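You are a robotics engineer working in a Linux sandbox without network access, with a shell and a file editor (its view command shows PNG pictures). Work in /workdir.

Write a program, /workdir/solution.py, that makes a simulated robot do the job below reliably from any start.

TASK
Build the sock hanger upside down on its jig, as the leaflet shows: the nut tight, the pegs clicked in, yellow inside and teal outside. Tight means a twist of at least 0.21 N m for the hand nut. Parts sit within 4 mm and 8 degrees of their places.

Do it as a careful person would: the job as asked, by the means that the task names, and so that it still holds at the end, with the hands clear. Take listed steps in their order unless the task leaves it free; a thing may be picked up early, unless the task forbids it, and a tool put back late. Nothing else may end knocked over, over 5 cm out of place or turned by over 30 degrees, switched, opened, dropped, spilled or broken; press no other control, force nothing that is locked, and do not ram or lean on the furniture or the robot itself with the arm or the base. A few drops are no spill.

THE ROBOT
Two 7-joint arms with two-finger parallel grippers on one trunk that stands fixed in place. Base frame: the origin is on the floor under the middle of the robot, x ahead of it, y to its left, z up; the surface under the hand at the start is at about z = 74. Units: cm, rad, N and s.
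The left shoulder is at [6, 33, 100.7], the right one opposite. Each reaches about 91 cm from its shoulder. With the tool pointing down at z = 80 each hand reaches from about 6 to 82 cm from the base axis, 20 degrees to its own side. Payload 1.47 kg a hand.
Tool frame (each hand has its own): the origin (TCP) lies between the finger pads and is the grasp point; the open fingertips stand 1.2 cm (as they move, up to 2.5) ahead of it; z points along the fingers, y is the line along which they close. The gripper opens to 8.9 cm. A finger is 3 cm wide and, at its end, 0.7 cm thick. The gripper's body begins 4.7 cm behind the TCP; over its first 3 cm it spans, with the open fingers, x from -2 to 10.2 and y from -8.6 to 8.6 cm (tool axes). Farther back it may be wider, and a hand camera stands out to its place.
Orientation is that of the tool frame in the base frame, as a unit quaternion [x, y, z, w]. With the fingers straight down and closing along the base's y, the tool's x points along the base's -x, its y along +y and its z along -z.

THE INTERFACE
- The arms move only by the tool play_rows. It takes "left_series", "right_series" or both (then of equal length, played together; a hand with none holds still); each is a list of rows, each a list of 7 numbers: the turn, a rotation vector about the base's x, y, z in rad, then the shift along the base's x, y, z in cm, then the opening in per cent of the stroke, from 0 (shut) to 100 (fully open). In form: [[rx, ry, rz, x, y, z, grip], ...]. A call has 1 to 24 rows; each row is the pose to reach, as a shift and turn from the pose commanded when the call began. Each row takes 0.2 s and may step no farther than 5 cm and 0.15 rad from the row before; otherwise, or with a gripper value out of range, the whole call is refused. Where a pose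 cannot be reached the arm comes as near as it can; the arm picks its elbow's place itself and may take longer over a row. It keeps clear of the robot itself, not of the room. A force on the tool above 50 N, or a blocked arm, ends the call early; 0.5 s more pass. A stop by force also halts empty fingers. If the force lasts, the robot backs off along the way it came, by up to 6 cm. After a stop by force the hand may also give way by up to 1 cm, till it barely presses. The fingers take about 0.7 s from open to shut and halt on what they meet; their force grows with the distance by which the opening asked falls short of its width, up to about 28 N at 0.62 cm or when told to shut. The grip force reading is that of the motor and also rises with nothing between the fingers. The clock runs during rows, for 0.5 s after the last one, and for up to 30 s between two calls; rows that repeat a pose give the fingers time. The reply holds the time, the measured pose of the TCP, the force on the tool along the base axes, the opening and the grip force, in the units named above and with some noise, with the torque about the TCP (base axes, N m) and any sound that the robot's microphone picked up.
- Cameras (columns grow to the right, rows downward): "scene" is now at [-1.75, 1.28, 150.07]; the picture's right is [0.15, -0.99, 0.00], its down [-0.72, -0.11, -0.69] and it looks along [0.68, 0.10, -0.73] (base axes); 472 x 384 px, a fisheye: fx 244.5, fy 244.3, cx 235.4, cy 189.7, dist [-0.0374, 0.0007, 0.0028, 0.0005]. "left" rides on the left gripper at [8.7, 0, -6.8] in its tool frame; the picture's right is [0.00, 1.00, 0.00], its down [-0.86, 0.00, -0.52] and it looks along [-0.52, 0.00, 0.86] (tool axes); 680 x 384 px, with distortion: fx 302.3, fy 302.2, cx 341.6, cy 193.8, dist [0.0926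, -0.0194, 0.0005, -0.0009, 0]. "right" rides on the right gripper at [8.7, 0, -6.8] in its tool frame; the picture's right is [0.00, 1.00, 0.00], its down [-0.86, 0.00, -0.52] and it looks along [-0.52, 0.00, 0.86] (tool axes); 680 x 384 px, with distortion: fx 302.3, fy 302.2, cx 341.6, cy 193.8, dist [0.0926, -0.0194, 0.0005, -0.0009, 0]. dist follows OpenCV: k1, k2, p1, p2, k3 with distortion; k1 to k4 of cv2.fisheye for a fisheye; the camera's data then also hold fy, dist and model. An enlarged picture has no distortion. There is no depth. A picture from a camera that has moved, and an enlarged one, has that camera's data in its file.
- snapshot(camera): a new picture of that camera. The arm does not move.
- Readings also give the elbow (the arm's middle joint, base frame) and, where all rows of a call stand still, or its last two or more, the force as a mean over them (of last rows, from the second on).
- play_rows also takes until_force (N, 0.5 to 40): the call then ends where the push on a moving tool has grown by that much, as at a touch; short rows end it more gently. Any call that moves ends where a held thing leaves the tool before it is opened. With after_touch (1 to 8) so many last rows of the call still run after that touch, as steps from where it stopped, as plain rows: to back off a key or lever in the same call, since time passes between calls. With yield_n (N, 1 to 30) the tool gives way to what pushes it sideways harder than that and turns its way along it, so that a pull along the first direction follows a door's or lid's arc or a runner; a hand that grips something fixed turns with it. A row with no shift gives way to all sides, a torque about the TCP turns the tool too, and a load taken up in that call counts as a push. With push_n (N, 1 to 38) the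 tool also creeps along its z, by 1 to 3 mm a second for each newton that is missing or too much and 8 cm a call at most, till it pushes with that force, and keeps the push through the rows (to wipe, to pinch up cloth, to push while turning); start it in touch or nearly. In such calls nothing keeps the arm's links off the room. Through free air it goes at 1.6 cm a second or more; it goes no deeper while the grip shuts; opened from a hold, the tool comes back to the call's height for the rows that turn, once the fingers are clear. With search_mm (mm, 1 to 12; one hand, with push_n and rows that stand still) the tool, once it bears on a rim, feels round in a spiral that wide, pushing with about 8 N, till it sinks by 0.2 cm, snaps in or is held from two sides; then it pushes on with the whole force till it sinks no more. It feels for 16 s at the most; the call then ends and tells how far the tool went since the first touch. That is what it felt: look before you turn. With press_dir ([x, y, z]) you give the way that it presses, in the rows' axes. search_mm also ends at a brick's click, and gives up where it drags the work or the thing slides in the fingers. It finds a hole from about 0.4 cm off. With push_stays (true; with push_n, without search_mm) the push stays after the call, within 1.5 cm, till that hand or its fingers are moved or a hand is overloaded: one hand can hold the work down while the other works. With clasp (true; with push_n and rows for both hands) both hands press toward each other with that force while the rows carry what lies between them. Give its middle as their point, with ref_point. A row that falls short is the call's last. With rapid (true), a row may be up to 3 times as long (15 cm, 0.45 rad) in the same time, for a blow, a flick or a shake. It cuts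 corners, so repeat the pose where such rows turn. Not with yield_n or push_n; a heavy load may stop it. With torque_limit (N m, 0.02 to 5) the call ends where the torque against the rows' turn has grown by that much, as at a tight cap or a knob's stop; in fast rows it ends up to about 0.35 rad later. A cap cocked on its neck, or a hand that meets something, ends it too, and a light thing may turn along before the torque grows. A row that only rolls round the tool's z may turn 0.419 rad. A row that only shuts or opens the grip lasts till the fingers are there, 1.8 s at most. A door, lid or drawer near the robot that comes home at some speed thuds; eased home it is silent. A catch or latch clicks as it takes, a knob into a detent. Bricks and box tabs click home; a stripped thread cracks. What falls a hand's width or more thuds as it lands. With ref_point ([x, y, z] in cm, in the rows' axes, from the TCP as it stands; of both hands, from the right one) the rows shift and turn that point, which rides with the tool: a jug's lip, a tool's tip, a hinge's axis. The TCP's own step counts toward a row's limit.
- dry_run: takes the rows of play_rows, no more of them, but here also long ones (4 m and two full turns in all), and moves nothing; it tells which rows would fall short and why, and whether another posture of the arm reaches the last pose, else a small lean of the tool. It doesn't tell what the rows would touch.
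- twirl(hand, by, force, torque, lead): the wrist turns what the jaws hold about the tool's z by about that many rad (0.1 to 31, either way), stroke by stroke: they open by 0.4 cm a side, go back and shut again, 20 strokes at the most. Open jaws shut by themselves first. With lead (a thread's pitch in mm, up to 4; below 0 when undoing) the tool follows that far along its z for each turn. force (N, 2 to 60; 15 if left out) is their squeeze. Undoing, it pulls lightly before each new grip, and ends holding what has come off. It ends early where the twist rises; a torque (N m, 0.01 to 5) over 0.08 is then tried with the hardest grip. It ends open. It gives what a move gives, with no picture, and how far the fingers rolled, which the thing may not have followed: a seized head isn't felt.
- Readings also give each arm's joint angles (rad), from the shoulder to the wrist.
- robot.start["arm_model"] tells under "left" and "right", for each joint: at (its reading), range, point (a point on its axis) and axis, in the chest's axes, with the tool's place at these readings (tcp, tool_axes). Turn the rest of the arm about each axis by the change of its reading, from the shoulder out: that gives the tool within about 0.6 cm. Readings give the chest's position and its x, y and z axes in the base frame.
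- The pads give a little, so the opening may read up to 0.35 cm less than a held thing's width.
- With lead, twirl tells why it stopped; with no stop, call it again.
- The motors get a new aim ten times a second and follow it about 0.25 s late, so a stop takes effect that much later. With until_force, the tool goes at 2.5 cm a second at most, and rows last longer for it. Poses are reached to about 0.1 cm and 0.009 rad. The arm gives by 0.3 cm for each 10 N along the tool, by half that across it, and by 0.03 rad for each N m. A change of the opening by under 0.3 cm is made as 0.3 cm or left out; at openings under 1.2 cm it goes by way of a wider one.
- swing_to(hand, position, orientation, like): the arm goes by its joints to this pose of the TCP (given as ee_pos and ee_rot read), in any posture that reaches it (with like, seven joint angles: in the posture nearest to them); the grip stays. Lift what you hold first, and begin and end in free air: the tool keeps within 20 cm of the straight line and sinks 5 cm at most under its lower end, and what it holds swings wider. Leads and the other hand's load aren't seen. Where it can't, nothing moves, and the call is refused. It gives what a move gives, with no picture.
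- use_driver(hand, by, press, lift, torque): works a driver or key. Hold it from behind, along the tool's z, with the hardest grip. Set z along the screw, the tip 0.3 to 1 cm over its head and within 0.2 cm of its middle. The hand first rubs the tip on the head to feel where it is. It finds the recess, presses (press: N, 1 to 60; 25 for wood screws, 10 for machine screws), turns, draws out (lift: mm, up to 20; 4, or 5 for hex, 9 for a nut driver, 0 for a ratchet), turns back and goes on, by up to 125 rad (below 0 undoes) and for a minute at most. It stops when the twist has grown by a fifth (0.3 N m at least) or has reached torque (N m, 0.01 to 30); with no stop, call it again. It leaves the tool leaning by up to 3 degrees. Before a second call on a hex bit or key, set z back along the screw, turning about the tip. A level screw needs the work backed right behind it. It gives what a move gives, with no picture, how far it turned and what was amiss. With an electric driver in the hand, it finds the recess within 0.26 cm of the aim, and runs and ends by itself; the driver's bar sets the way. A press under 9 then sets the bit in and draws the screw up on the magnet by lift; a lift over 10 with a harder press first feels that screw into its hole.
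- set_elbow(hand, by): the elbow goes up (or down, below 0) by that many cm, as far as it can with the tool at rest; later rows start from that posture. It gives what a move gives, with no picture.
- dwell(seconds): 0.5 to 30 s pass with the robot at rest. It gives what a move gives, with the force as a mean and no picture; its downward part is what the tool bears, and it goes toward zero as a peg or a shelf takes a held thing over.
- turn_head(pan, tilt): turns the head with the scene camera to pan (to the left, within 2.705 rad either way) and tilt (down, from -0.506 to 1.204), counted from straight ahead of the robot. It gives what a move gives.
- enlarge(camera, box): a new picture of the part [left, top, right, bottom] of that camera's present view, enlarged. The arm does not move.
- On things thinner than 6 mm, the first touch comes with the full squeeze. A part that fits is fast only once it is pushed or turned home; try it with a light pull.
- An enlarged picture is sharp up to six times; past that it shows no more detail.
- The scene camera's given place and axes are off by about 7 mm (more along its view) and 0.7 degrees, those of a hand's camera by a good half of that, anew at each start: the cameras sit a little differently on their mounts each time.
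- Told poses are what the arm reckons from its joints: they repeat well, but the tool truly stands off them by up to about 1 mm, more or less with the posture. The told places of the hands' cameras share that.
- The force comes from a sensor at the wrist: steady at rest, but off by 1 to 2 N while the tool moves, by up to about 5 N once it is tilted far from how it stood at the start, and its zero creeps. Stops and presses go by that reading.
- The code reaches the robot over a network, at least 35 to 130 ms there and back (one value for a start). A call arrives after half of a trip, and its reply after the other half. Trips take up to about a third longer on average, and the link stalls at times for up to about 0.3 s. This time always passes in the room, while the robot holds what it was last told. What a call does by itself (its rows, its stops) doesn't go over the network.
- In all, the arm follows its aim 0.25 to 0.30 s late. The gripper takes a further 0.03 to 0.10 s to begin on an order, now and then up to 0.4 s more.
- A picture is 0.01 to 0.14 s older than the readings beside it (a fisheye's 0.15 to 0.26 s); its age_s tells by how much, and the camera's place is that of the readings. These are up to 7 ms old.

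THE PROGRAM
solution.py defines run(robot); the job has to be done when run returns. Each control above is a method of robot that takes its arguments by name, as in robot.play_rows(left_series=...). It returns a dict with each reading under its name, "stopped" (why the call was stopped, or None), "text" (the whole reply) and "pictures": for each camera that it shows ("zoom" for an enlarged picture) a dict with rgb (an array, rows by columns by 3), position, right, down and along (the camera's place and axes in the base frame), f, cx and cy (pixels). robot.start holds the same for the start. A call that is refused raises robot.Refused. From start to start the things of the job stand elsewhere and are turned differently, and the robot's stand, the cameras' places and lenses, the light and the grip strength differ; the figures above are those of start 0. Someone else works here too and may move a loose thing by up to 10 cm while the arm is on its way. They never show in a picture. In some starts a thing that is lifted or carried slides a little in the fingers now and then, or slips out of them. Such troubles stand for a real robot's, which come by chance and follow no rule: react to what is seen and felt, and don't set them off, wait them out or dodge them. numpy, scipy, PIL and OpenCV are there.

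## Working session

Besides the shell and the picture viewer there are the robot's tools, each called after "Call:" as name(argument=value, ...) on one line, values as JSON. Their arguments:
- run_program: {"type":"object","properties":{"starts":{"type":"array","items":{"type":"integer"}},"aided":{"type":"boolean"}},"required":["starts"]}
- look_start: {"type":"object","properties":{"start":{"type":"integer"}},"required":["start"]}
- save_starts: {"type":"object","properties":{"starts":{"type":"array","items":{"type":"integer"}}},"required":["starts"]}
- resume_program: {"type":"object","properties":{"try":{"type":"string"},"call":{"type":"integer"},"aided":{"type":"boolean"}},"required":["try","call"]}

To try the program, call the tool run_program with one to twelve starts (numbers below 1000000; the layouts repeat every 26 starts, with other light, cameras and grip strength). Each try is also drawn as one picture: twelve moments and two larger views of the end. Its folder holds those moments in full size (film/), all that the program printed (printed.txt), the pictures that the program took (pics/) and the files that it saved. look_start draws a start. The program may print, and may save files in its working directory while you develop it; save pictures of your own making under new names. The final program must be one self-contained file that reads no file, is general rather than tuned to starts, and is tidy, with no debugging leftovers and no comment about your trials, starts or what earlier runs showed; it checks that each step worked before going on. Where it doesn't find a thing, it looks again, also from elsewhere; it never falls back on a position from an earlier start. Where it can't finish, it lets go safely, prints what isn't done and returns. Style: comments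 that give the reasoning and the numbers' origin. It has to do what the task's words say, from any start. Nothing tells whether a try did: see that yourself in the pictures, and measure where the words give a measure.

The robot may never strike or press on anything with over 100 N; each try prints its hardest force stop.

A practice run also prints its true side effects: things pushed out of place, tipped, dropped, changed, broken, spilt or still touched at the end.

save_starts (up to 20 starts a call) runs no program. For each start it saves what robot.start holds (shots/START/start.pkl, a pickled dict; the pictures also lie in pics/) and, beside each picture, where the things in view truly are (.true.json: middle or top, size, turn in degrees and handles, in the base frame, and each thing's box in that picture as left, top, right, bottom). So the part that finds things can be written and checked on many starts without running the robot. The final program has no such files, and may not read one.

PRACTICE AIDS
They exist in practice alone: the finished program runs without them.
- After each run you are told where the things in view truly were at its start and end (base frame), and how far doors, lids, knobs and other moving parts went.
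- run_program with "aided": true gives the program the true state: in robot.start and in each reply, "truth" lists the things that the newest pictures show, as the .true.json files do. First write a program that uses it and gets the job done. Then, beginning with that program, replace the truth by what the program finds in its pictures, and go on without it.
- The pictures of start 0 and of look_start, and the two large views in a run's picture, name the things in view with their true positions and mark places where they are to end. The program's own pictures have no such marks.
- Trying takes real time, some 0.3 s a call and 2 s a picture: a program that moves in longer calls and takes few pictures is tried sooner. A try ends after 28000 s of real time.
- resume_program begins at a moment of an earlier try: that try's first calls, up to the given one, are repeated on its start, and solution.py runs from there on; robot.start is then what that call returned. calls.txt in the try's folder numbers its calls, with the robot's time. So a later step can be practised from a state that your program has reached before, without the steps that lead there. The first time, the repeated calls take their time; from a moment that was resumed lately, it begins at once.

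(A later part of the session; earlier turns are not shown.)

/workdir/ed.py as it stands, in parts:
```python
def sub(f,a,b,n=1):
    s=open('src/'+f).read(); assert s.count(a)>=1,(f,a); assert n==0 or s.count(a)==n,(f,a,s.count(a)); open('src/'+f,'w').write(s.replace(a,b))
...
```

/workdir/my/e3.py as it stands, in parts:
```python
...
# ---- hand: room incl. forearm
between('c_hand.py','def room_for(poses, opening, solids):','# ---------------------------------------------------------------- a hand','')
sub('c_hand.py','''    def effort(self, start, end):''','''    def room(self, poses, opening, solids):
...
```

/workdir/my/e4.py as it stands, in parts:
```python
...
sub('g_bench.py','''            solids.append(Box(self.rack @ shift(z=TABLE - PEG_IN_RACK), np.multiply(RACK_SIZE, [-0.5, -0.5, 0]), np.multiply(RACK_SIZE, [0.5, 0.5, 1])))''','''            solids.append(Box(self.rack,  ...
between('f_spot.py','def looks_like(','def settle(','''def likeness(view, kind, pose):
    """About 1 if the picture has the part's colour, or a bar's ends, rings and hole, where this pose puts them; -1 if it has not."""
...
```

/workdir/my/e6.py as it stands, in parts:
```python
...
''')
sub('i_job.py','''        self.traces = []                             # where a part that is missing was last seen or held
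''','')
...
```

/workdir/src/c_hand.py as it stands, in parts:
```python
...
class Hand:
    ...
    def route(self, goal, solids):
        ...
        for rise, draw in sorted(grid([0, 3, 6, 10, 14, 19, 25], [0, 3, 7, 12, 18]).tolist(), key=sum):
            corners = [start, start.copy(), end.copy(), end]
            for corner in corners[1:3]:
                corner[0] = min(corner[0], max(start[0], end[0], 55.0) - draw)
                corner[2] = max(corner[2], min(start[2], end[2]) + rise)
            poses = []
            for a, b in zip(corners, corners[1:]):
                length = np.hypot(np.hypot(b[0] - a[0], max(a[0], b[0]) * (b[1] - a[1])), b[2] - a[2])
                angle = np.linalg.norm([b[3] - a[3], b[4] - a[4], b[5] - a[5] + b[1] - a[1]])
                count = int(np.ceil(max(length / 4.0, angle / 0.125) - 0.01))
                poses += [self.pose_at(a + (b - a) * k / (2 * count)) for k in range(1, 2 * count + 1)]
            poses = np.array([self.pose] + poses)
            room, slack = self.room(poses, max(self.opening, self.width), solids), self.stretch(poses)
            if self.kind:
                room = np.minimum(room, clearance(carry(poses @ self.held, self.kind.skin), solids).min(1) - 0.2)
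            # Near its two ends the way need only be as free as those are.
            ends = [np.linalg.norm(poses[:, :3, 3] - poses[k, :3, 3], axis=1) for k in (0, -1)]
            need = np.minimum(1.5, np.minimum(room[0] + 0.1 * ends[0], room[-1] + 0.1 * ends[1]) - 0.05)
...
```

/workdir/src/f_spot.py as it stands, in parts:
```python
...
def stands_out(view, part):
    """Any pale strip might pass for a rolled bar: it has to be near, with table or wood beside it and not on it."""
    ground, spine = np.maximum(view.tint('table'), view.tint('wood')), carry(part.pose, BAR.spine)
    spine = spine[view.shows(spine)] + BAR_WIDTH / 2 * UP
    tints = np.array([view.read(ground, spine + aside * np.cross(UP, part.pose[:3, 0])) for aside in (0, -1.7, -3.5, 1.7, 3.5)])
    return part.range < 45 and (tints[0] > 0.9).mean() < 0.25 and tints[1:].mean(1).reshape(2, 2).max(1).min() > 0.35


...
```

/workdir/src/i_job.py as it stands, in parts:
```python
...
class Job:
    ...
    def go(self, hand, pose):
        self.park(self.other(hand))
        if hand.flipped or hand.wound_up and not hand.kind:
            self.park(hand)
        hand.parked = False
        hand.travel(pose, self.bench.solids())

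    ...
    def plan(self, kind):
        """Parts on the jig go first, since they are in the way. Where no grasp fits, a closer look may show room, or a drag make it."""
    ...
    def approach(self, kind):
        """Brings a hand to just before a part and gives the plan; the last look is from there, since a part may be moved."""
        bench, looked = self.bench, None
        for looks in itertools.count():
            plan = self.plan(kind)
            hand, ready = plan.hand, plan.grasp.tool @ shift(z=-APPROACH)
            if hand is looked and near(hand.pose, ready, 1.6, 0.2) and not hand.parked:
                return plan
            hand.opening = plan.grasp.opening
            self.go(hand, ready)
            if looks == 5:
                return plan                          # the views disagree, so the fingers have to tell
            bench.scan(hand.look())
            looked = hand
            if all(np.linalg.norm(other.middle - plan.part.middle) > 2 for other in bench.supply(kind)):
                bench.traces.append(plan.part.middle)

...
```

View /workdir/my/a.png

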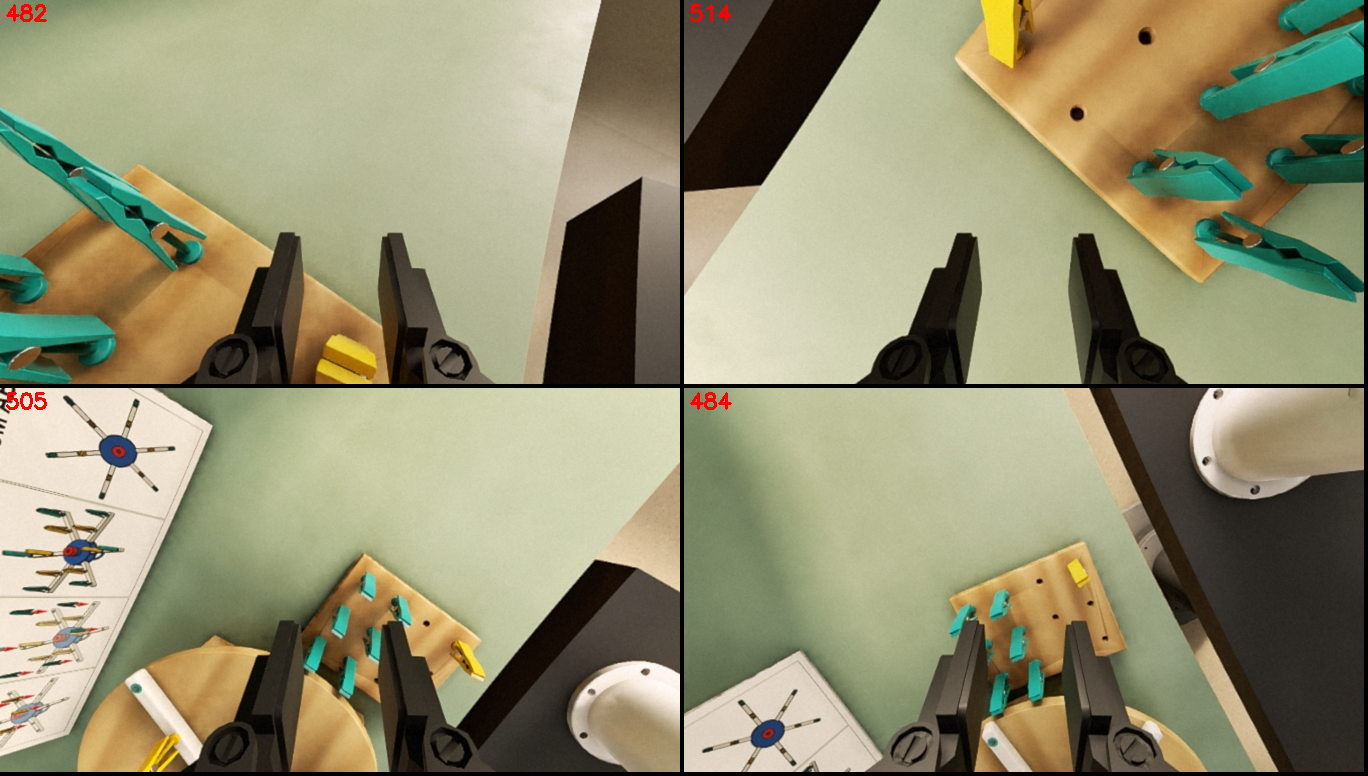

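```bash
cd /workdir; cp -r src my/src_033; python3 - <<'E'
from ed import *
sub('c_hand.py',"""                angle = np.linalg.norm([b[3] - a[3], b[4] - a[4], b[5] - a[5] + b[1] - a[1]])
""","""                lean = max(np.hypot(*a[3:5]), np.hypot(*b[3:5]))                  # lean and spin add up more, the more it leans
                angle = np.linalg.norm([b[3] - a[3], b[4] - a[4], b[5] - a[5] + b[1] - a[1]]) * max(1, 0.85 + 0.3 * lean)
""")
sub('f_spot.py',"""    return part.range < 45 and (tints""","""    return part.range < 45 and len(spine) > 0 and (tints""")
sub('i_job.py',"""            hand.opening = plan.grasp.opening
            self.go(hand, ready)
""","""            hand.opening = plan.grasp.opening
            self.shunned.append(plan.grasp.tool)
            self.go(hand, ready)
            self.shunned.pop()
""")
E
cat src/b_view.py | sed -n 1,197p; ./build.sh rec.py
```

```text
# ---------------------------------------------------------------- pictures
class View:
    """A picture and the camera that took it; a hand's picture also keeps the tool's pose."""

    def __init__(self, picture, tool=None, mount=None, opening=STROKE):
        self.rgb = np.asarray(picture['rgb'], np.float32)
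        self.logs = np.moveaxis(np.log(self.rgb + 10), -1, 0).copy()
        self.channels = {}
        self.focal = np.array([picture['f'], picture.get('fy', picture['f'])], float)
        self.centre = np.array([picture['cx'], picture['cy']], float)
        self.fisheye = picture.get('model') == 'fisheye'
        self.dist = np.array(picture.get('dist', np.zeros(5)), float)
        self.pose = np.eye(4)
        self.pose[:3, :3] = Rotation.from_matrix(np.column_stack([picture[k] for k in ('right', 'down', 'along')])).as_matrix()
        self.pose[:3, 3] = picture['position']
        self.tool, self.hidden = None, np.zeros(self.rgb.shape[:2], np.float32)
        if tool is not None:
            # The camera's axes are told to more digits than the tool's, and they ride with it.
            self.tool = self.pose @ inverse(CAMERA_MOUNT)
            self.tool[:3, 3] = tool[:3, 3]
            self.pose = self.tool @ mount
            self.hidden = self.cover([carry(self.tool, piece) for piece in finger_pieces(opening)])

    @property
    def eye(self):
        return self.pose[:3, 3]

    def project(self, points, camera=None):
        """Pixels of points; far outside the picture for what lies behind or beside the lens."""
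        camera = self.pose if camera is None else camera
        local = (np.asarray(points, float) - camera[:3, 3]) @ camera[:3, :3]
        flat = local[..., :2] / np.maximum(local[..., 2:], 1e-3)
        square = np.maximum((flat ** 2).sum(-1, keepdims=True), 1e-12)
        if self.fisheye:
            angle = np.arctan(np.sqrt(square))
            bent = flat * angle * np.polyval([*self.dist[::-1], 1.0], angle ** 2) / np.sqrt(square)
        else:
            k1, k2, p1, p2, k3 = self.dist
            square = np.minimum(square, 3.0)         # the lens polynomial folds back beyond the picture's corners
            x, y = flat[..., :1], flat[..., 1:]
            bent = flat * (1 + k1 * square + k2 * square ** 2 + k3 * square ** 3) + np.concatenate(
                [2 * p1 * x * y + p2 * (square + 2 * x * x), p1 * (square + 2 * y * y) + 2 * p2 * x * y], -1)
        return np.where(local[..., 2:] > 0.1, bent * self.focal + self.centre, -1e4)

    def inside(self, pixels, border=1.0):
        height, width = self.rgb.shape[:2]
        return ((pixels >= border) & (pixels <= [width - 1 - border, height - 1 - border])).all(-1)

    def shows(self, points):
        """Which points are in the picture and not hidden."""
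        pixels = self.project(points)
        return self.inside(pixels, 2) & (self.sample(self.hidden, pixels) == 0)

    def cover(self, pieces):
        """A mask of the picture: 1 where these convex pieces lie, each given by its corners."""
        mask = np.zeros(self.rgb.shape[:2], np.float32)
        for piece in pieces:
            # Lines between all corners are drawn in short steps, since the lens bends them and some pass behind it.
            pairs = piece[np.array(list(itertools.combinations(range(len(piece)), 2)))] if len(piece) <= 8 else piece[:, None]
            points = np.linspace(pairs[:, 0], pairs[:, -1], 25 if len(piece) <= 8 else 1).reshape(-1, 3)
            pixels = self.project(points[(points - self.eye) @ self.pose[:3, 2] > 1.0])
            if len(pixels) > 2:
                cv2.fillConvexPoly(mask, cv2.convexHull(np.clip(pixels, -2e4, 2e4).round().astype(np.int32)), 1.0)
        return mask

    def behind(self, pieces, border=2):
        """The same picture, with what lies behind these pieces counted as hidden, as what is behind the fingers is."""
        view = copy.copy(self)
        view.hidden = np.maximum(self.hidden, cv2.dilate(self.cover(pieces), np.ones((2 * border + 1,) * 2)))
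        return view

    def tint(self, name):
        """From 0 to 1, how much each pixel has this colour; by ratios to green, which shade leaves alone.

        Glare draws every colour toward grey, so the borders lie close to those of the wood and the table.
        """
        red, green, blue = self.logs
        warm, cool = red - green, blue - green
        margins = {'blue': lambda: np.minimum(cool - 0.2, cool - warm - 0.45) / 0.15,
                   'red': lambda: (warm + 0.75 * cool - 0.3) / 0.2,
                   'yellow': lambda: (-cool - 1.3 * abs(warm - 0.05) - 0.6) / 0.2,
                   'teal': lambda: np.minimum(-warm - 0.42, 0.18 - cool) / 0.2,
                   'wood': lambda: np.minimum(np.minimum(warm - 0.04, 0.7 - warm) / 0.06, np.minimum(-cool - 0.2, cool + 1.1) / 0.1),
                   'table': lambda: np.minimum(np.minimum(-warm - 0.04, warm + 0.5) / 0.08, (0.15 - cool) / 0.1)}
        if name not in self.channels:
            self.channels[name] = np.clip(0.5 + margins[name](), 0, 1)
        return self.channels[name]

    def mixed(self, mix):
        if mix not in self.channels:
            self.channels[mix] = self.rgb @ np.float32(mix)
        return self.channels[mix]

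    @staticmethod
    def sample(channel, pixels):
        return map_coordinates(channel, [pixels[..., 1], pixels[..., 0]], order=1, mode='constant')

    def read(self, channel, points):
        return self.sample(channel, self.project(points))

    def plan(self, channel, points):
        """A channel laid out on a level grid of points, and where the picture shows them."""
        pixels = self.project(points).astype(np.float32)
        shown = self.inside(pixels) & (cv2.remap(self.hidden, pixels, None, cv2.INTER_LINEAR) == 0)
        return cv2.remap(channel, pixels, None, cv2.INTER_LINEAR), shown


class Edge:
    """Sample points on an edge of a part; going outward over it, the given mix of red, green and blue rises."""

    def __init__(self, points, along, outward, mix):
        self.points = np.asarray(points, float)
        self.along = np.broadcast_to(along, self.points.shape)
        self.outward = np.broadcast_to(outward, self.points.shape)
        self.mix = tuple(mix)

    @classmethod
    def circle(cls, centre, radius, mix, count=48):
        rays = spokes(count)
        return cls(np.asarray(centre) + radius * rays, np.cross(UP, rays), rays, mix)

    @classmethod
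    def straight(cls, start, end, outward, mix, spacing=0.2):
        return cls(line(start, end, spacing), unit(np.subtract(end, start, dtype=float)), outward, mix)

    def only(self, keep):
        return Edge(self.points[keep], self.along[keep], self.outward[keep], self.mix)

    def moved(self, pose):
        return Edge(carry(pose, self.points), self.along @ pose[:3, :3].T, self.outward @ pose[:3, :3].T, self.mix)

    def find(self, view, pose, span, least=12.0):
        """Searches across the edge, span cm either way, for a step of at least so many grey levels.

        Gives the model points that have one, the pixels where it is, the normals there, and cm per pixel.
        """
        points = carry(pose, self.points)
        pixels = view.project(points)
        along = unit(view.project(carry(pose, self.points + 0.02 * self.along)) - pixels)
        normals = along[:, ::-1] * [1, -1]
        outward = view.project(carry(pose, self.points + 0.02 * self.outward)) - pixels
        normals = normals * np.sign((outward * normals).sum(1))[:, None]
        scale = np.linalg.norm(points - view.eye, axis=1) / view.focal[0]
        reach = max(3.0, span / np.median(scale)) if len(scale) else 3.0
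        steps = np.arange(-reach - 2, reach + 2.01, 0.5)
        track = pixels[:, None] + normals[:, None] * steps[:, None]
        profile = view.sample(view.mixed(self.mix), np.clip(track, 0, np.array(view.rgb.shape[1::-1]) - 1))
        slope = 8 * gaussian_filter1d(profile, 2.0, axis=1, order=1)          # about the height of a sharp step
        best = slope.argmax(1)
        rows, peak = np.arange(len(best)), np.clip(best, 1, len(steps) - 2)
        before, top, after = slope[rows, peak - 1], slope[rows, peak], slope[rows, peak + 1]
        offset = steps[peak] + 0.25 * (before - after) / np.minimum(before - 2 * top + after, -1e-6)
        found = pixels + normals * offset[:, None]
        good = view.shows(points) & view.inside(found, 2) & (top > least) & (abs(offset) < reach + 1)
        return self.points[good], found[good], normals[good], scale[good]


def solve(misses, values, spread, noise):
    """Robust Gauss-Newton. spread is each unknown's prior about zero; misses much larger than noise count for little."""
    values, count = np.array(values, float), len(spread)
    for _ in range(6):
        miss = misses(values)
        slopes = np.column_stack([(misses(values + 1e-4 * np.eye(count)[k]) - miss) / 1e-4 for k in range(count)])
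        weights = 1 / (noise ** 2 + miss ** 2) / 6    # neighbouring samples share their errors, so six count as one
        prior = np.diag(1 / np.square(spread))
        values -= np.linalg.solve(slopes.T @ (slopes * weights[:, None]) + prior, slopes.T @ (weights * miss) + prior @ values)
    return values


def fit(views, edges, pose, spread, spans, frame=None):
    """Moves a thing's pose till its edges lie on those in the pictures; edges(view, pose) lists what a view can show.

    spread is the shift and turn to be expected in the given frame, by default along the base's axes at the pose.
    Gives the pose, and for each kind of edge that is in view the share of its samples that lie on a step.
    """
    frame = shift(*pose[:3, 3]) if frame is None else frame
    local, six = inverse(frame) @ pose, np.zeros(6)
    for span in spans:
        seen, place = [], frame @ nudge(six) @ local
        for view in views:
            for index, edge in enumerate(edges(view, place)):
                seen.append((view, index, view.shows(carry(place, edge.points)).sum(), *edge.find(view, place, span)))
        if sum(len(item[3]) for item in seen) < 10:
            return pose, np.zeros(1)

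        def misses(values):
            moved = frame @ nudge(values) @ local
            return [((view.project(carry(moved, points)) - found) * normals).sum(1) * scale
                    for view, _, _, points, found, normals, scale in seen]

        six = solve(lambda values: np.concatenate(misses(values)), six, np.maximum(spread, 1e-5), span / 4)
    kinds = [item[1] for item in seen]
    wanted = np.bincount(kinds, [item[2] for item in seen])
    met = np.bincount(kinds, [(abs(miss) < max(span, 0.12)).sum() for miss in misses(six)])
    return frame @ nudge(six) @ local, (met / np.maximum(wanted, 1))[wanted >= min(8, wanted.max())]
```

Call:
run_program(starts=[200,201,202,203,204,205,206,207,208,209,210,211], aided=true)

```text
start 200: the program ran to its end; ended at 961 s after 562 calls; force stops 0; side effects: none; picture: runs/034_start200/film.png
truly, at the start (base frame, cm): hanger arm middle [65.3, 22.1, 74.7], turned 3.0 degrees; hanger arm middle [49.0, 22.5, 74.7], turned -51.0 degrees; hanger arm middle [51.8, 42.1, 74.7], turned -95.0 degrees; hanger arm middle [82.5, 37.1, 74.7], turned 55.0 degrees; hanger arm middle [70.3, 37.7, 74.7], turned -135.0 degrees; hanger arm middle [77.8, 23.1, 74.7], turned -112.0 degrees; locking disc middle [76.0, -23.9, 74.8], turned 29.0 degrees; hand nut middle [59.7, -35.8, 74.7], turned 162.0 degrees; yellow swivel peg middle [53.3, -15.9, 78.3], turned -114.0 degrees; yellow swivel peg middle [51.5, -20.0, 78.3], turned -114.0 degrees; yellow swivel peg middle [49.7, -24.2, 78.3], turned -114.0 degrees; yellow swivel peg middle [57.1, -17.6, 78.3], turned -114.0 degrees; yellow swivel peg middle [55.3, -21.7, 78.3], turned -114.0 degrees; yellow swivel peg middle [53.5, -25.9, 78.3], turned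 -114.0 degrees; teal swivel peg middle [61.0, -19.3, 78.3], turned -114.0 degrees; teal swivel peg middle [59.2, -23.5, 78.3], turned -114.0 degrees
truly, at the end (base frame, cm): hanger arm middle [53.4, 8.8, 82.4], turned 149.0 degrees; hanger arm middle [68.2, -0.9, 82.4], turned -34.0 degrees; hanger arm middle [60.4, -4.8, 82.4], turned -92.0 degrees; hanger arm middle [61.3, 12.8, 82.4], turned 89.0 degrees; hanger arm middle [68.7, 8.1, 82.4], turned 28.0 degrees; hanger arm middle [53.0, -0.1, 82.4], turned -151.0 degrees; locking disc middle [61.0, 4.0, 83.9], turned 24.0 degrees; hand nut middle [60.9, 4.0, 85.4], turned -173.0 degrees; yellow swivel peg middle [68.4, 7.9, 85.9], turned -153.0 degrees; yellow swivel peg middle [60.4, -4.4, 86.0], turned -92.0 degrees; yellow swivel peg middle [53.3, 0.0, 85.9], turned -151.0 degrees; yellow swivel peg middle [61.2, 12.5, 85.9], turned -91.0 degrees; yellow swivel peg middle [67.9, -0.7, 85.9], turned -33.0 degrees; yellow swivel peg middle [53.7, 8.6, 85.9], turned -32.0 degrees; teal swivel peg middle [73.7, 10.7, 85.9], turned -153.0 degrees; teal swivel peg middle [72.9, -4.1, 85.9], turned -34.0 degrees
Trouble: stopped in row 7 (left hand): the held thing left the tool; the commanded pose is now the measured one
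Trouble: stopped in row 5 (left hand): the held thing left the tool; the commanded pose is now the measured one
The sock hanger is built.

start 201: the program ran to its end; ended at 912 s after 537 calls; force stops 0; side effects: none; picture: runs/034_start201/film.png
truly, at the start (base frame, cm): hanger arm middle [58.8, 16.0, 74.7], turned 36.0 degrees; hanger arm middle [49.9, 28.0, 74.7], turned 19.0 degrees; hanger arm middle [42.8, -7.4, 74.7], turned -86.0 degrees; hanger arm middle [47.4, 11.3, 74.7], turned -95.0 degrees; hanger arm middle [62.1, 30.6, 74.7], turned -91.0 degrees; hanger arm middle [88.5, 12.7, 74.7], turned -165.0 degrees; locking disc middle [75.9, -35.4, 74.8], turned -108.0 degrees; hand nut middle [45.1, -21.9, 74.7], turned 116.0 degrees; yellow swivel peg middle [50.8, -28.1, 78.3], turned -103.0 degrees; yellow swivel peg middle [49.7, -32.5, 78.3], turned -103.0 degrees; yellow swivel peg middle [48.7, -36.9, 78.3], turned -103.0 degrees; yellow swivel peg middle [54.9, -29.1, 78.3], turned -103.0 degrees; yellow swivel peg middle [53.8, -33.5, 78.3], turned -103.0 degrees; yellow swivel peg middle [52.8, -37.9, 78.3], turned -103.0 degrees; teal swivel peg middle [58.9, -30.1, 78.3], turned -103.0 degrees; teal swivel peg middle [57.9, -34.4, 78.3], turned -103.0 degrees
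truly, at the end (base frame, cm): hanger arm middle [68.3, -1.3, 82.4], turned 33.0 degrees; hanger arm middle [61.3, -14.8, 82.4], turned -86.0 degrees; hanger arm middle [60.4, 2.9, 82.4], turned 94.0 degrees; hanger arm middle [52.9, -2.0, 82.4], turned 154.0 degrees; hanger arm middle [68.5, -10.4, 82.4], turned -31.0 degrees; hanger arm middle [53.3, -10.6, 82.4], turned -149.0 degrees; locking disc middle [61.0, -6.0, 83.9], turned -80.0 degrees; hand nut middle [60.9, -6.0, 85.4], turned 115.0 degrees; yellow swivel peg middle [61.3, -14.5, 85.9], turned -86.0 degrees; yellow swivel peg middle [53.3, -2.2, 85.9], turned -28.0 degrees; yellow swivel peg middle [53.6, -10.4, 85.9], turned -150.0 degrees; teal swivel peg middle [61.7, -20.5, 85.9], turned -86.0 degrees; teal swivel peg middle [48.4, -13.5, 85.9], turned -149.0 degrees; teal swivel peg middle [47.9, 0.5, 85.9], turned -27.0 degrees
The sock hanger is built.

start 202: the program ran to its end; ended at 680 s after 375 calls; force stops 0; side effects: none; picture: runs/034_start202/film.png
truly, at the start (base frame, cm): hanger arm middle [46.6, 25.5, 74.7], turned 66.0 degrees; hanger arm middle [52.8, 35.3, 74.7], turned 89.0 degrees; hanger arm middle [65.8, 23.7, 74.7], turned 98.0 degrees; hanger arm middle [58.8, 28.2, 74.7], turned 97.0 degrees; hanger arm middle [77.4, 31.0, 74.7], turned 165.0 degrees; hanger arm middle [75.4, 18.1, 74.7], turned 126.0 degrees; locking disc middle [49.3, -38.8, 74.8], turned 55.0 degrees; hand nut middle [86.6, -19.3, 74.7], turned -9.0 degrees; yellow swivel peg middle [51.6, -10.0, 78.3], turned -109.0 degrees; yellow swivel peg middle [50.1, -14.2, 78.3], turned -109.0 degrees; yellow swivel peg middle [48.6, -18.5, 78.3], turned -109.0 degrees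; yellow swivel peg middle [55.5, -11.3, 78.3], turned -109.0 degrees; yellow swivel peg middle [54.1, -15.6, 78.3], turned -109.0 degrees; yellow swivel peg middle [52.6, -19.8, 78.3], turned -109.0 degrees; teal swivel peg middle [59.5, -12.7, 78.3], turned -109.0 degrees; teal swivel peg middle [58.0, -17.0, 78.3], turned -109.0 degrees
truly, at the end (base frame, cm): hanger arm middle [60.9, -4.8, 82.4], turned -89.0 degrees; hanger arm middle [68.5, -0.5, 82.4], turned -30.0 degrees; hanger arm middle [60.8, 12.9, 82.4], turned 92.0 degrees; hanger arm middle [68.6, 8.3, 82.4], turned 29.0 degrees; hanger arm middle [53.2, 8.4, 82.4], turned 152.0 degrees; hanger arm middle [53.3, -0.4, 82.4], turned -148.0 degrees; locking disc middle [60.9, 4.1, 83.9], turned 83.0 degrees; hand nut middle [60.9, 4.0, 85.4], turned 44.0 degrees; yellow swivel peg middle [55.5, 7.3, 84.1], turned -38.0 degrees; yellow swivel peg middle [68.3, 8.1, 85.9], turned -151.0 degrees
Trouble: stopped in row 5 (right hand): the held thing left the tool; the commanded pose is now the measured one
Not finished: a peg sticks in its socket without a click. Still to be fitted: 3 x yellow peg, 6 x teal peg

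start 203: the program ran to its end; ended at 674 s after 363 calls; force stops 0; side effects: none; picture: runs/034_start203/film.png
truly, at the start (base frame, cm): hanger arm middle [52.2, 7.8, 74.7], turned 113.0 degrees; hanger arm middle [53.2, 26.3, 74.7], turned -107.0 degrees; hanger arm middle [62.3, 19.4, 74.7], turned 77.0 degrees; hanger arm middle [69.5, 5.6, 74.7], turned 3.0 degrees; hanger arm middle [44.1, 13.7, 74.7], turned 96.0 degrees; hanger arm middle [76.2, 18.5, 74.7], turned -15.0 degrees; locking disc middle [79.3, -53.5, 74.8], turned 50.0 degrees; hand nut middle [70.0, -40.6, 74.7], turned -83.0 degrees; yellow swivel peg middle [51.6, -33.3, 78.3], turned -110.0 degrees; yellow swivel peg middle [50.1, -37.6, 78.3], turned -110.0 degrees; yellow swivel peg middle [48.6, -41.8, 78.3], turned -110.0 degrees; yellow swivel peg middle [55.6, -34.8, 78.3], turned -110.0 degrees; yellow swivel peg middle [54.1, -39.0, 78.3], turned -110.0 degrees; yellow swivel peg middle [52.5, -43.2, 78.3], turned -110.0 degrees; teal swivel peg middle [59.5, -36.2, 78.3], turned -110.0 degrees; teal swivel peg middle [58.0, -40.4, 78.3], turned -110.0 degrees
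truly, at the end (base frame, cm): hanger arm middle [62.3, -2.2, 82.4], turned 83.0 degrees; hanger arm middle [59.9, -19.8, 82.4], turned -96.0 degrees; hanger arm middle [52.9, -14.5, 82.4], turned -156.0 degrees; hanger arm middle [54.2, -5.3, 82.4], turned 140.0 degrees; hanger arm middle [69.3, -7.9, 82.4], turned 21.0 degrees; hanger arm middle [67.9, -16.7, 82.4], turned -39.0 degrees; locking disc middle [61.1, -11.1, 83.9], turned 72.0 degrees; hand nut middle [61.1, -11.0, 85.4], turned -65.0 degrees; yellow swivel peg middle [59.9, -19.5, 85.9], turned -96.0 degrees; yellow swivel peg middle [53.2, -14.4, 85.9], turned -156.0 degrees; yellow swivel peg middle [54.1, -5.0, 86.5], turned -39.0 degrees; yellow swivel peg middle [69.0, -8.0, 85.9], turned -160.0 degrees; yellow swivel peg middle [67.6, -16.4, 85.9], turned -39.0 degrees; yellow swivel peg middle [52.5, -43.3, 78.3], turned -110.0 degrees; teal swivel peg middle [59.5, -36.2, 78.3], turned -110.0 degrees; teal swivel peg middle [58.0, -40.4, 78.3], turned -110.0 degrees
Not finished: a peg sticks in its socket without a click. Still to be fitted: 2 x yellow peg, 6 x teal peg

start 204: the program ran to its end; ended at 876 s after 497 calls; force stops 0; side effects: none; picture: runs/034_start204/film.png
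truly, at the start (base frame, cm): hanger arm middle [34.3, 14.4, 74.7], turned 52.0 degrees; hanger arm middle [46.3, 15.1, 74.7], turned 105.0 degrees; hanger arm middle [41.6, 17.6, 74.7], turned 91.0 degrees; hanger arm middle [65.2, -9.2, 74.7], turned -116.0 degrees; hanger arm middle [57.2, 20.0, 74.7], turned 99.0 degrees; hanger arm middle [61.0, 7.3, 74.7], turned -155.0 degrees; locking disc middle [36.7, -58.4, 74.8], turned -70.0 degrees; hand nut middle [56.2, -52.8, 74.7], turned 162.0 degrees; yellow swivel peg middle [28.6, -30.5, 78.3], turned -89.0 degrees; yellow swivel peg middle [28.7, -35.0, 78.3], turned -89.0 degrees; yellow swivel peg middle [28.8, -39.5, 78.3], turned -89.0 degrees; yellow swivel peg middle [32.8, -30.4, 78.3], turned -89.0 degrees; yellow swivel peg middle [32.9, -34.9, 78.3], turned -89.0 degrees; yellow swivel peg middle [33.0, -39.4, 78.3], turned -89.0 degrees; teal swivel peg middle [37.0, -30.4, 78.3], turned -89.0 degrees; teal swivel peg middle [37.1, -34.9, 78.3], turned -89.0 degrees
truly, at the end (base frame, cm): hanger arm middle [37.8, -7.5, 82.4], turned 157.0 degrees; hanger arm middle [44.9, -2.4, 82.4], turned 98.0 degrees; hanger arm middle [53.9, -15.0, 82.4], turned -27.0 degrees; hanger arm middle [38.5, -16.0, 82.4], turned -147.0 degrees; hanger arm middle [53.2, -6.0, 82.4], turned 36.0 degrees; hanger arm middle [46.9, -19.9, 82.4], turned -83.0 degrees; locking disc middle [45.9, -11.0, 83.9], turned -3.0 degrees; hand nut middle [46.0, -11.1, 85.4], turned -133.0 degrees; yellow swivel peg middle [46.8, -19.6, 86.0], turned -84.0 degrees; yellow swivel peg middle [52.9, -6.2, 85.9], turned 36.0 degrees; yellow swivel peg middle [44.9, -2.7, 85.9], turned -83.0 degrees; yellow swivel peg middle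 [38.2, -7.6, 85.9], turned -24.0 degrees; yellow swivel peg middle [53.5, -14.8, 85.9], turned -27.0 degrees; yellow swivel peg middle [38.8, -15.8, 86.0], turned -148.0 degrees; teal swivel peg middle [32.6, -5.3, 85.9], turned -23.0 degrees; teal swivel peg middle [47.5, -25.5, 85.9], turned -83.0 degrees
Trouble: stopped in row 6 (right hand): the held thing left the tool; the commanded pose is now the measured one
Trouble: the robot refused a move: row 1 steps farther than a row can; nothing moved
Trouble: a pose is out of reach
Not finished: a pose is out of reach. Still to be fitted: 1 x teal peg

start 205: the program ran to its end; ended at 832 s after 494 calls; force stops 0; side effects: none; picture: runs/034_start205/film.png
truly, at the start (base frame, cm): hanger arm middle [48.2, 59.0, 74.7], turned -19.0 degrees; hanger arm middle [40.2, 45.8, 74.7], turned 95.0 degrees; hanger arm middle [31.7, 50.8, 74.7], turned 111.0 degrees; hanger arm middle [44.7, 46.1, 74.7], turned 96.0 degrees; hanger arm middle [49.4, 45.3, 74.7], turned -80.0 degrees; hanger arm middle [65.1, 32.9, 74.7], turned -127.0 degrees; locking disc middle [71.2, -12.7, 74.8], turned 174.0 degrees; hand nut middle [31.5, 8.7, 74.7], turned -161.0 degrees; yellow swivel peg middle [42.8, 3.0, 78.3], turned -114.0 degrees; yellow swivel peg middle [41.0, -1.1, 78.3], turned -114.0 degrees; yellow swivel peg middle [39.1, -5.2, 78.3], turned -114.0 degrees; yellow swivel peg middle [46.6, 1.2, 78.3], turned -114.0 degrees; yellow swivel peg middle [44.8, -2.9, 78.3], turned -114.0 degrees; yellow swivel peg middle [42.9, -7.0, 78.3], turned -114.0 degrees; teal swivel peg middle [50.5, -0.5, 78.3], turned -114.0 degrees; teal swivel peg middle [48.6, -4.6, 78.3], turned -114.0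 degrees
truly, at the end (base frame, cm): hanger arm middle [45.8, 10.2, 82.4], turned -90.0 degrees; hanger arm middle [53.5, 23.5, 82.4], turned 32.0 degrees; hanger arm middle [38.4, 23.7, 82.4], turned 148.0 degrees; hanger arm middle [45.8, 27.8, 82.4], turned 92.0 degrees; hanger arm middle [38.2, 14.5, 82.4], turned -149.0 degrees; hanger arm middle [53.6, 14.6, 82.4], turned -29.0 degrees; locking disc middle [45.9, 19.0, 83.9], turned -157.0 degrees; hand nut middle [45.9, 19.0, 85.4], turned -163.0 degrees; yellow swivel peg middle [45.8, 10.5, 85.9], turned -89.0 degrees; yellow swivel peg middle [53.2, 23.3, 85.9], turned -148.0 degrees; yellow swivel peg middle [38.7, 23.5, 85.9], turned -34.0 degrees; yellow swivel peg middle [38.5, 14.7, 85.9], turned -151.0 degrees; yellow swivel peg middle [45.8, 27.5, 85.9], turned -88.0 degrees; yellow swivel peg middle [53.3, 14.8, 85.8], turned -29.0 degrees; teal swivel peg middle [58.3, 26.5, 85.9], turned 31.0 degrees; teal swivel peg middle [58.6, 11.9, 85.9], turned 150.0 degrees
The sock hanger is built.

start 206: the program ran to its end; ended at 815 s after 500 calls; force stops 0; side effects: none; picture: runs/034_start206/film.png
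truly, at the start (base frame, cm): hanger arm middle [41.6, 18.0, 74.7], turned 59.0 degrees; hanger arm middle [72.9, 23.4, 74.7], turned 90.0 degrees; hanger arm middle [47.1, 42.5, 74.7], turned -113.0 degrees; hanger arm middle [52.8, 24.7, 74.7], turned -122.0 degrees; hanger arm middle [61.2, 30.2, 74.7], turned -96.0 degrees; hanger arm middle [76.8, 36.9, 74.7], turned 29.0 degrees; locking disc middle [64.0, -26.5, 74.8], turned -1.0 degrees; hand nut middle [71.1, -7.3, 74.7], turned -151.0 degrees; yellow swivel peg middle [39.2, -21.8, 78.3], turned -93.0 degrees; yellow swivel peg middle [39.0, -26.3, 78.3], turned -93.0 degrees; yellow swivel peg middle [38.7, -30.8, 78.3], turned -93.0 degrees; yellow swivel peg middle [43.4, -22.1, 78.3], turned -93.0 degrees; yellow swivel peg middle [43.2, -26.5, 78.3], turned -93.0 degrees; yellow swivel peg middle [42.9, -31.0, 78.3], turned -93.0 degrees; teal swivel peg middle [47.6, -22.3, 78.3], turned -93.0 degrees; teal swivel peg middle [47.4, -26.8, 78.3], turned -93.0 degrees
truly, at the end (base frame, cm): hanger arm middle [63.4, 8.5, 82.4], turned 32.0 degrees; hanger arm middle [55.6, 12.8, 82.4], turned 92.0 degrees; hanger arm middle [48.1, 8.0, 82.4], turned 154.0 degrees; hanger arm middle [48.3, -0.8, 82.4], turned -147.0 degrees; hanger arm middle [56.2, -4.9, 82.4], turned -87.0 degrees; hanger arm middle [63.6, -0.3, 82.4], turned -29.0 degrees; locking disc middle [56.0, 3.9, 83.9], turned 35.0 degrees; hand nut middle [55.9, 4.0, 85.4], turned -121.0 degrees; yellow swivel peg middle [55.7, 12.4, 85.9], turned -89.0 degrees; yellow swivel peg middle [56.2, -4.6, 85.9], turned -87.0 degrees; yellow swivel peg middle [48.6, -0.6, 85.9], turned -148.0 degrees; yellow swivel peg middle [63.1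, 8.3, 85.9], turned -149.0 degrees; yellow swivel peg middle [63.3, -0.1, 85.9], turned -28.0 degrees; yellow swivel peg middle [48.4, 7.9, 85.9], turned -28.0 degrees; teal swivel peg middle [55.5, 18.4, 85.9], turned -88.0 degrees; teal swivel peg middle [56.4, -10.6, 85.9], turned -88.0 degrees
The sock hanger is built.

start 207: the program ran to its end; ended at 761 s after 475 calls; force stops 0; side effects: none; picture: runs/034_start207/film.png
truly, at the start (base frame, cm): hanger arm middle [65.6, 38.2, 74.7], turned -46.0 degrees; hanger arm middle [53.2, 36.6, 74.7], turned 113.0 degrees; hanger arm middle [31.8, 19.7, 74.7], turned -22.0 degrees; hanger arm middle [55.7, 22.9, 74.7], turned 141.0 degrees; hanger arm middle [40.0, 32.6, 74.7], turned 88.0 degrees; hanger arm middle [35.6, 42.4, 74.7], turned -178.0 degrees; locking disc middle [50.3, -38.8, 74.8], turned -35.0 degrees; hand nut middle [61.3, -7.4, 74.7], turned 173.0 degrees; yellow swivel peg middle [34.2, -19.0, 78.3], turned -90.0 degrees; yellow swivel peg middle [34.2, -23.5, 78.3], turned -90.0 degrees; yellow swivel peg middle [34.2, -28.0, 78.3], turned -90.0 degrees; yellow swivel peg middle [38.4, -19.0, 78.3], turned -90.0 degrees; yellow swivel peg middle [38.4, -23.5, 78.3], turned -90.0 degrees; yellow swivel peg middle [38.4, -28.0, 78.3], turned -90.0 degrees; teal swivel peg middle [42.6, -19.0, 78.3], turned -90.0 degrees; teal swivel peg middle [42.6, -23.5, 78.3], turned -90.0 degrees
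truly, at the end (base frame, cm): hanger arm middle [45.3, -4.9, 82.4], turned -93.0 degrees; hanger arm middle [53.9, 7.7, 82.4], turned 27.0 degrees; hanger arm middle [53.2, -1.1, 82.4], turned -34.0 degrees; hanger arm middle [38.0, -0.1, 82.4], turned -152.0 degrees; hanger arm middle [46.4, 12.7, 82.4], turned 88.0 degrees; hanger arm middle [38.6, 8.7, 82.4], turned 148.0 degrees; locking disc middle [46.0, 3.9, 83.9], turned 21.0 degrees; hand nut middle [45.9, 3.9, 85.4], turned -162.0 degrees; yellow swivel peg middle [38.9, 8.6, 85.9], turned -35.0 degrees; yellow swivel peg middle [38.3, 0.1, 85.9], turned -153.0 degrees; yellow swivel peg middle [53.5, 7.6, 85.9], turned 26.0 degrees; yellow swivel peg middle [45.3, -4.5, 85.9], turned -91.0 degrees; yellow swivel peg middle [52.9, -0.9, 85.9], turned -33.0 degrees; yellow swivel peg middle [46.4, 12.4, 85.9], turned -92.0 degrees; teal swivel peg middle [46.6, 18.4, 85.9], turned -93.0 degrees; teal swivel peg middle [45.0, -10.5, 85.9], turned -92.0 degrees
The sock hanger is built.

start 208: the program ran to its end; ended at 800 s after 482 calls; force stops 0; side effects: none; picture: runs/034_start208/film.png
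truly, at the start (base frame, cm): hanger arm middle [38.6, 21.5, 74.7], turned 85.0 degrees; hanger arm middle [47.0, 23.8, 74.7], turned -94.0 degrees; hanger arm middle [70.8, 32.1, 74.7], turned 86.0 degrees; hanger arm middle [52.3, 34.4, 74.7], turned 106.0 degrees; hanger arm middle [63.0, 35.4, 74.7], turned 103.0 degrees; hanger arm middle [58.3, 20.6, 74.7], turned 142.0 degrees; locking disc middle [80.6, -34.9, 74.8], turned 52.0 degrees; hand nut middle [63.2, -19.8, 74.7], turned -114.0 degrees; yellow swivel peg middle [42.6, -17.7, 78.3], turned -110.0 degrees; yellow swivel peg middle [41.0, -21.9, 78.3], turned -110.0 degrees; yellow swivel peg middle [39.5, -26.1, 78.3], turned -110.0 degrees; yellow swivel peg middle [46.5, -19.1, 78.3], turned -110.0 degrees; yellow swivel peg middle [45.0, -23.3, 78.3], turned -110.0 degrees; yellow swivel peg middle [43.4, -27.6, 78.3], turned -110.0 degrees; teal swivel peg middle [50.5, -20.6, 78.3], turned -110.0 degrees; teal swivel peg middle [48.9, -24.8, 78.3], turned -110.0 degrees
truly, at the end (base frame, cm): hanger arm middle [50.4, 7.9, 82.4], turned 94.0 degrees; hanger arm middle [43.3, -5.4, 82.4], turned -151.0 degrees; hanger arm middle [51.2, -9.8, 82.4], turned -88.0 degrees; hanger arm middle [58.4, 3.9, 82.4], turned 33.0 degrees; hanger arm middle [58.7, -5.1, 82.4], turned -28.0 degrees; hanger arm middle [43.0, 3.0, 82.4], turned 155.0 degrees; locking disc middle [50.9, -0.9, 83.9], turned 85.0 degrees; hand nut middle [50.9, -0.9, 85.4], turned -86.0 degrees; yellow swivel peg middle [43.3, 2.8, 85.9], turned -27.0 degrees; yellow swivel peg middle [43.6, -5.3, 85.9], turned -151.0 degrees; yellow swivel peg middle [51.2, -9.4, 85.9], turned -87.0 degrees; yellow swivel peg middle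 [50.5, 7.5, 85.9], turned -87.0 degrees; yellow swivel peg middle [58.4, -4.9, 85.9], turned -28.0 degrees; yellow swivel peg middle [58.1, 3.7, 85.9], turned -147.0 degrees; teal swivel peg middle [63.1, 7.0, 85.9], turned -147.0 degrees; teal swivel peg middle [38.3, -8.2, 86.0], turned -151.0 degrees
The sock hanger is built.

start 209: the program ran to its end; ended at 800 s after 463 calls; force stops 0; side effects: none; picture: runs/034_start209/film.png
truly, at the start (base frame, cm): hanger arm middle [33.0, 18.4, 74.7], turned -118.0 degrees; hanger arm middle [68.1, 25.6, 74.7], turned 115.0 degrees; hanger arm middle [38.5, 37.2, 74.7], turned 39.0 degrees; hanger arm middle [48.5, 18.8, 74.7], turned 116.0 degrees; hanger arm middle [65.9, -16.5, 74.7], turned -86.0 degrees; hanger arm middle [47.8, 34.0, 74.7], turned 101.0 degrees; locking disc middle [56.5, -28.2, 74.8], turned 112.0 degrees; hand nut middle [62.4, -38.7, 74.7], turned -104.0 degrees; yellow swivel peg middle [33.4, -20.9, 78.3], turned -97.0 degrees; yellow swivel peg middle [32.8, -25.4, 78.3], turned -97.0 degrees; yellow swivel peg middle [32.3, -29.9, 78.3], turned -97.0 degrees; yellow swivel peg middle [37.6, -21.5, 78.3], turned -97.0 degrees; yellow swivel peg middle [37.0, -25.9, 78.3], turned -97.0 degrees; yellow swivel peg middle [36.4, -30.4, 78.3], turned -97.0 degrees; teal swivel peg middle [41.7, -22.0, 78.3], turned -97.0 degrees; teal swivel peg middle [41.2, -26.5, 78.3], turned -97.0 degrees
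truly, at the end (base frame, cm): hanger arm middle [46.3, -10.0, 82.4], turned -88.0 degrees; hanger arm middle [53.4, 3.6, 82.4], turned 33.0 degrees; hanger arm middle [38.4, -5.7, 82.4], turned -149.0 degrees; hanger arm middle [38.1, 2.9, 82.4], turned 154.0 degrees; hanger arm middle [53.7, -5.3, 82.4], turned -29.0 degrees; hanger arm middle [45.5, 7.7, 82.4], turned 95.0 degrees; locking disc middle [46.1, -1.1, 83.9], turned 140.0 degrees; hand nut middle [46.0, -1.1, 85.4], turned -77.0 degrees; yellow swivel peg middle [38.7, -5.5, 85.9], turned -150.0 degrees; yellow swivel peg middle [53.4, -5.2, 85.9], turned -29.0 degrees; yellow swivel peg middle [53.1, 3.4, 85.9], turned -146.0 degrees; yellow swivel peg middle [46.3, -9.6, 85.9], turned -85.0 degrees; yellow swivel peg middle [38.4, 2.7, 85.9], turned -28.0 degrees; yellow swivel peg middle [45.5, 7.4, 85.9], turned -88.0 degrees; teal swivel peg middle [33.5, -8.5, 85.9], turned -148.0 degrees; teal swivel peg middle [33.0, 5.3, 85.9], turned -26.0 degrees
The sock hanger is built.

start 210: the program ran to its end; ended at 640 s after 339 calls; force stops 0; side effects: sd hub tipped; sd hub on the floor; sd arm on the floor; sd arm on the floor; sd arm on the floor; sd plate on the floor; picture: runs/034_start210/film.png
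truly, at the start (base frame, cm): hanger arm middle [44.6, 34.1, 74.7], turned 81.0 degrees; hanger arm middle [58.9, 34.8, 74.7], turned 84.0 degrees; hanger arm middle [59.1, 20.9, 74.7], turned 176.0 degrees; hanger arm middle [46.4, 17.9, 74.7], turned -88.0 degrees; hanger arm middle [64.9, 34.2, 74.7], turned 98.0 degrees; hanger arm middle [75.5, 28.9, 74.7], turned 96.0 degrees; locking disc middle [79.8, -31.7, 74.8], turned 163.0 degrees; hand nut middle [69.0, -40.2, 74.7], turned -50.0 degrees; yellow swivel peg middle [55.1, -13.6, 78.3], turned -84.0 degrees; yellow swivel peg middle [55.6, -18.0, 78.3], turned -84.0 degrees; yellow swivel peg middle [56.1, -22.5, 78.3], turned -84.0 degrees; yellow swivel peg middle [59.3, -13.1, 78.3], turned -84.0 degrees; yellow swivel peg middle [59.8, -17.6, 78.3], turned -84.0 degrees; yellow swivel peg middle [60.2, -22.1, 78.3], turned -84.0 degrees; teal swivel peg middle [63.4, -12.7, 78.3], turned -84.0 degrees; teal swivel peg middle [63.9, -17.1, 78.3], turned -84.0 degrees
truly, at the end (base frame, cm): hanger arm middle [26.2, 127.6, 0.7], turned -13.0 degrees; hanger arm middle [30.8, -29.7, 2.6], turned -136.0 degrees; hanger arm middle [51.8, 5.3, 82.3], turned 114.0 degrees; hanger arm middle [41.9, -16.8, 2.5], turned 56.0 degrees; hanger arm middle [55.6, -26.2, 76.6], turned -45.0 degrees; hanger arm middle [69.5, -14.9, 76.1], turned 20.0 degrees; locking disc middle [35.5, -22.8, 2.8], turned 45.0 degrees; yellow swivel peg middle [52.3, -8.6, 74.6], turned -135.0 degrees; yellow swivel peg middle [51.7, -23.9, 75.7], turned -69.0 degrees; yellow swivel peg middle [52.9, -33.8, 74.8], turned -21.0 degrees; yellow swivel peg middle [57.4, -18.9, 76.2], turned 12.0 degrees; yellow swivel peg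 middle [60.0, -19.9, 78.4], turned -81.0 degrees; yellow swivel peg middle [60.5, -23.9, 78.4], turned -81.0 degrees; teal swivel peg middle [61.8, -13.5, 78.4], turned -80.0 degrees; teal swivel peg middle [63.6, -19.0, 78.4], turned -82.0 degrees; teal swivel peg middle [63.7, -22.8, 78.3], turned -80.0 degrees
Trouble: a pose is out of reach
Not finished: no nut is to be seen. Still to be fitted: 1 x nut, 6 x yellow peg, 6 x teal peg

start 211: the program ran to its end; ended at 805 s after 478 calls; force stops 0; side effects: none; picture: runs/034_start211/film.png
truly, at the start (base frame, cm): hanger arm middle [65.6, 21.0, 74.7], turned 81.0 degrees; hanger arm middle [31.8, 35.1, 74.7], turned -136.0 degrees; hanger arm middle [43.6, 14.8, 74.7], turned 63.0 degrees; hanger arm middle [52.4, 17.3, 74.7], turned 69.0 degrees; hanger arm middle [43.0, 29.9, 74.7], turned 61.0 degrees; hanger arm middle [28.0, 12.4, 74.7], turned 122.0 degrees; locking disc middle [41.0, -43.4, 74.8], turned 125.0 degrees; hand nut middle [24.8, -47.7, 74.7], turned 59.0 degrees; yellow swivel peg middle [28.0, -21.4, 78.3], turned -96.0 degrees; yellow swivel peg middle [27.6, -25.8, 78.3], turned -96.0 degrees; yellow swivel peg middle [27.1, -30.3, 78.3], turned -96.0 degrees; yellow swivel peg middle [32.2, -21.8, 78.3], turned -96.0 degrees; yellow swivel peg middle [31.7, -26.2, 78.3], turned -96.0 degrees; yellow swivel peg middle [31.3, -30.7, 78.3], turned -96.0 degrees; teal swivel peg middle [36.4, -22.2, 78.3], turned -96.0 degrees; teal swivel peg middle [35.9, -26.6, 78.3], turned -96.0 degrees
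truly, at the end (base frame, cm): hanger arm middle [33.4, -10.8, 82.4], turned -149.0 degrees; hanger arm middle [41.3, -15.0, 82.4], turned -87.0 degrees; hanger arm middle [40.5, 2.7, 82.4], turned 94.0 degrees; hanger arm middle [33.2, -1.9, 82.4], turned 152.0 degrees; hanger arm middle [48.5, -1.5, 82.4], turned 32.0 degrees; hanger arm middle [48.7, -10.5, 82.4], turned -30.0 degrees; locking disc middle [41.1, -6.1, 83.9], turned -173.0 degrees; hand nut middle [41.0, -6.1, 85.4], turned 149.0 degrees; yellow swivel peg middle [48.2, -1.7, 85.8], turned -148.0 degrees; yellow swivel peg middle [33.7, -10.6, 85.9], turned -149.0 degrees; yellow swivel peg middle [41.3, -14.7, 85.9], turned -87.0 degrees; yellow swivel peg middle [40.6, 2.4, 85.9], turned -86.0 degrees; yellow swivel peg middle [33.5, -2.1, 85.9], turned -30.0 degrees; yellow swivel peg middle [48.4, -10.3, 85.9], turned -29.0 degrees; teal swivel peg middle [28.6, -13.7, 85.9], turned -149.0 degrees; teal swivel peg middle [28.2, 0.8, 85.9], turned -29.0 degrees
The sock hanger is built.
```

```bash
cd /workdir; f=runs/034_start210/dbg.txt; ln=$(grep -n "pick disc" $f | head -1 | cut -d: -f1); tail -n +$((ln-1)) $f | head -40 | cut -c1-200
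```

```text
@ 135 disc cpu 8
pick disc right [ 79.77 -31.72  74.8 ] 0.0 lean 0.30 open 4.7 cost 0.4 seat 0 t 250.0
 hold [-0.1   0.    0.06] [0.003 0.007 0.   ] [0.98 0.92] True 2.93
 hold2 [-0.08  0.    0.04] [0.001 0.008 0.   ] [0.98 0.92]
 aim [ 0.21 -0.    0.09] [ 0.002  0.011 -0.007] hub [60.96  3.99] 30.1 sag 0.02
 down -0.04 [-0.1 -0.2  2.2] None
 after True [60.97  3.98] 30.1 sag 0.01 swing [-0.3  0.  -0.3 -0.   0.3  0.1]
@ 153 nut cpu 9
pick nut right [ 68.97 -40.23  74.7 ] -0.0 lean 0.00 open 5.0 cost 0.0 seat 0 t 274.1
 hold [ 0.04 -0.    0.06] [ 0.001  0.024 -0.   ] [1. 1.] True 3.15
 hold2 [ 0.09 -0.    0.01] [ 0.     0.003 -0.   ] [1. 1.]
 aim [-0.04 -0.01 -0.01] [0.007 0.002 0.003] hub [60.97  3.99] 30.1 sag -0.02
 down 1.61 [-3.3 -0.3  1.2] None
 hold [0.38 0.   0.07] [-0.001 -0.035 -0.   ] [0.44 0.17] True 3.15
 hold2 [0.39 0.   0.01] [-0.001  0.    -0.   ] [0.44 0.17]
Trouble: a pose is out of reach
 inspect True [] 29.5 [-0.2  0.  -0.3 -0.   0.1  0.1]
@ 255 nut cpu 18
Traceback (most recent call last):
  File "solution.py", line 2200, in build
    self.assemble()
    ~~~~~~~~~~~~~^^
  File "solution.py", line 2181, in assemble
    self.place(*self.pick(kind))
                ~~~~~~~~~^^^^^^
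  File "solution.py", line 2239, in _tr
    print('@',_dump(self),kind.name,'cpu %.0f'%_tm.process_time()); return _transfer(self,kind)
                                                                           ~~~~~~~~~^^^^^^^^^^^
  File "solution.py", line 1843, in pick
    bench, plan = self.bench, self.approach(kind)
                              ~~~~~~~~~~~~~^^^^^^
  File "solution.py", line 1826, in approach
    plan = self.plan(kind)
  File "solution.py", line 1795, in plan
    raise Stuck(f'no {kind.name} is to be seen')
<run_path>.Stuck: no nut is to be seen

Not finished: no nut is to be seen. Still to be fitted: 1 x nut, 6 x yellow peg, 6 x teal peg
```

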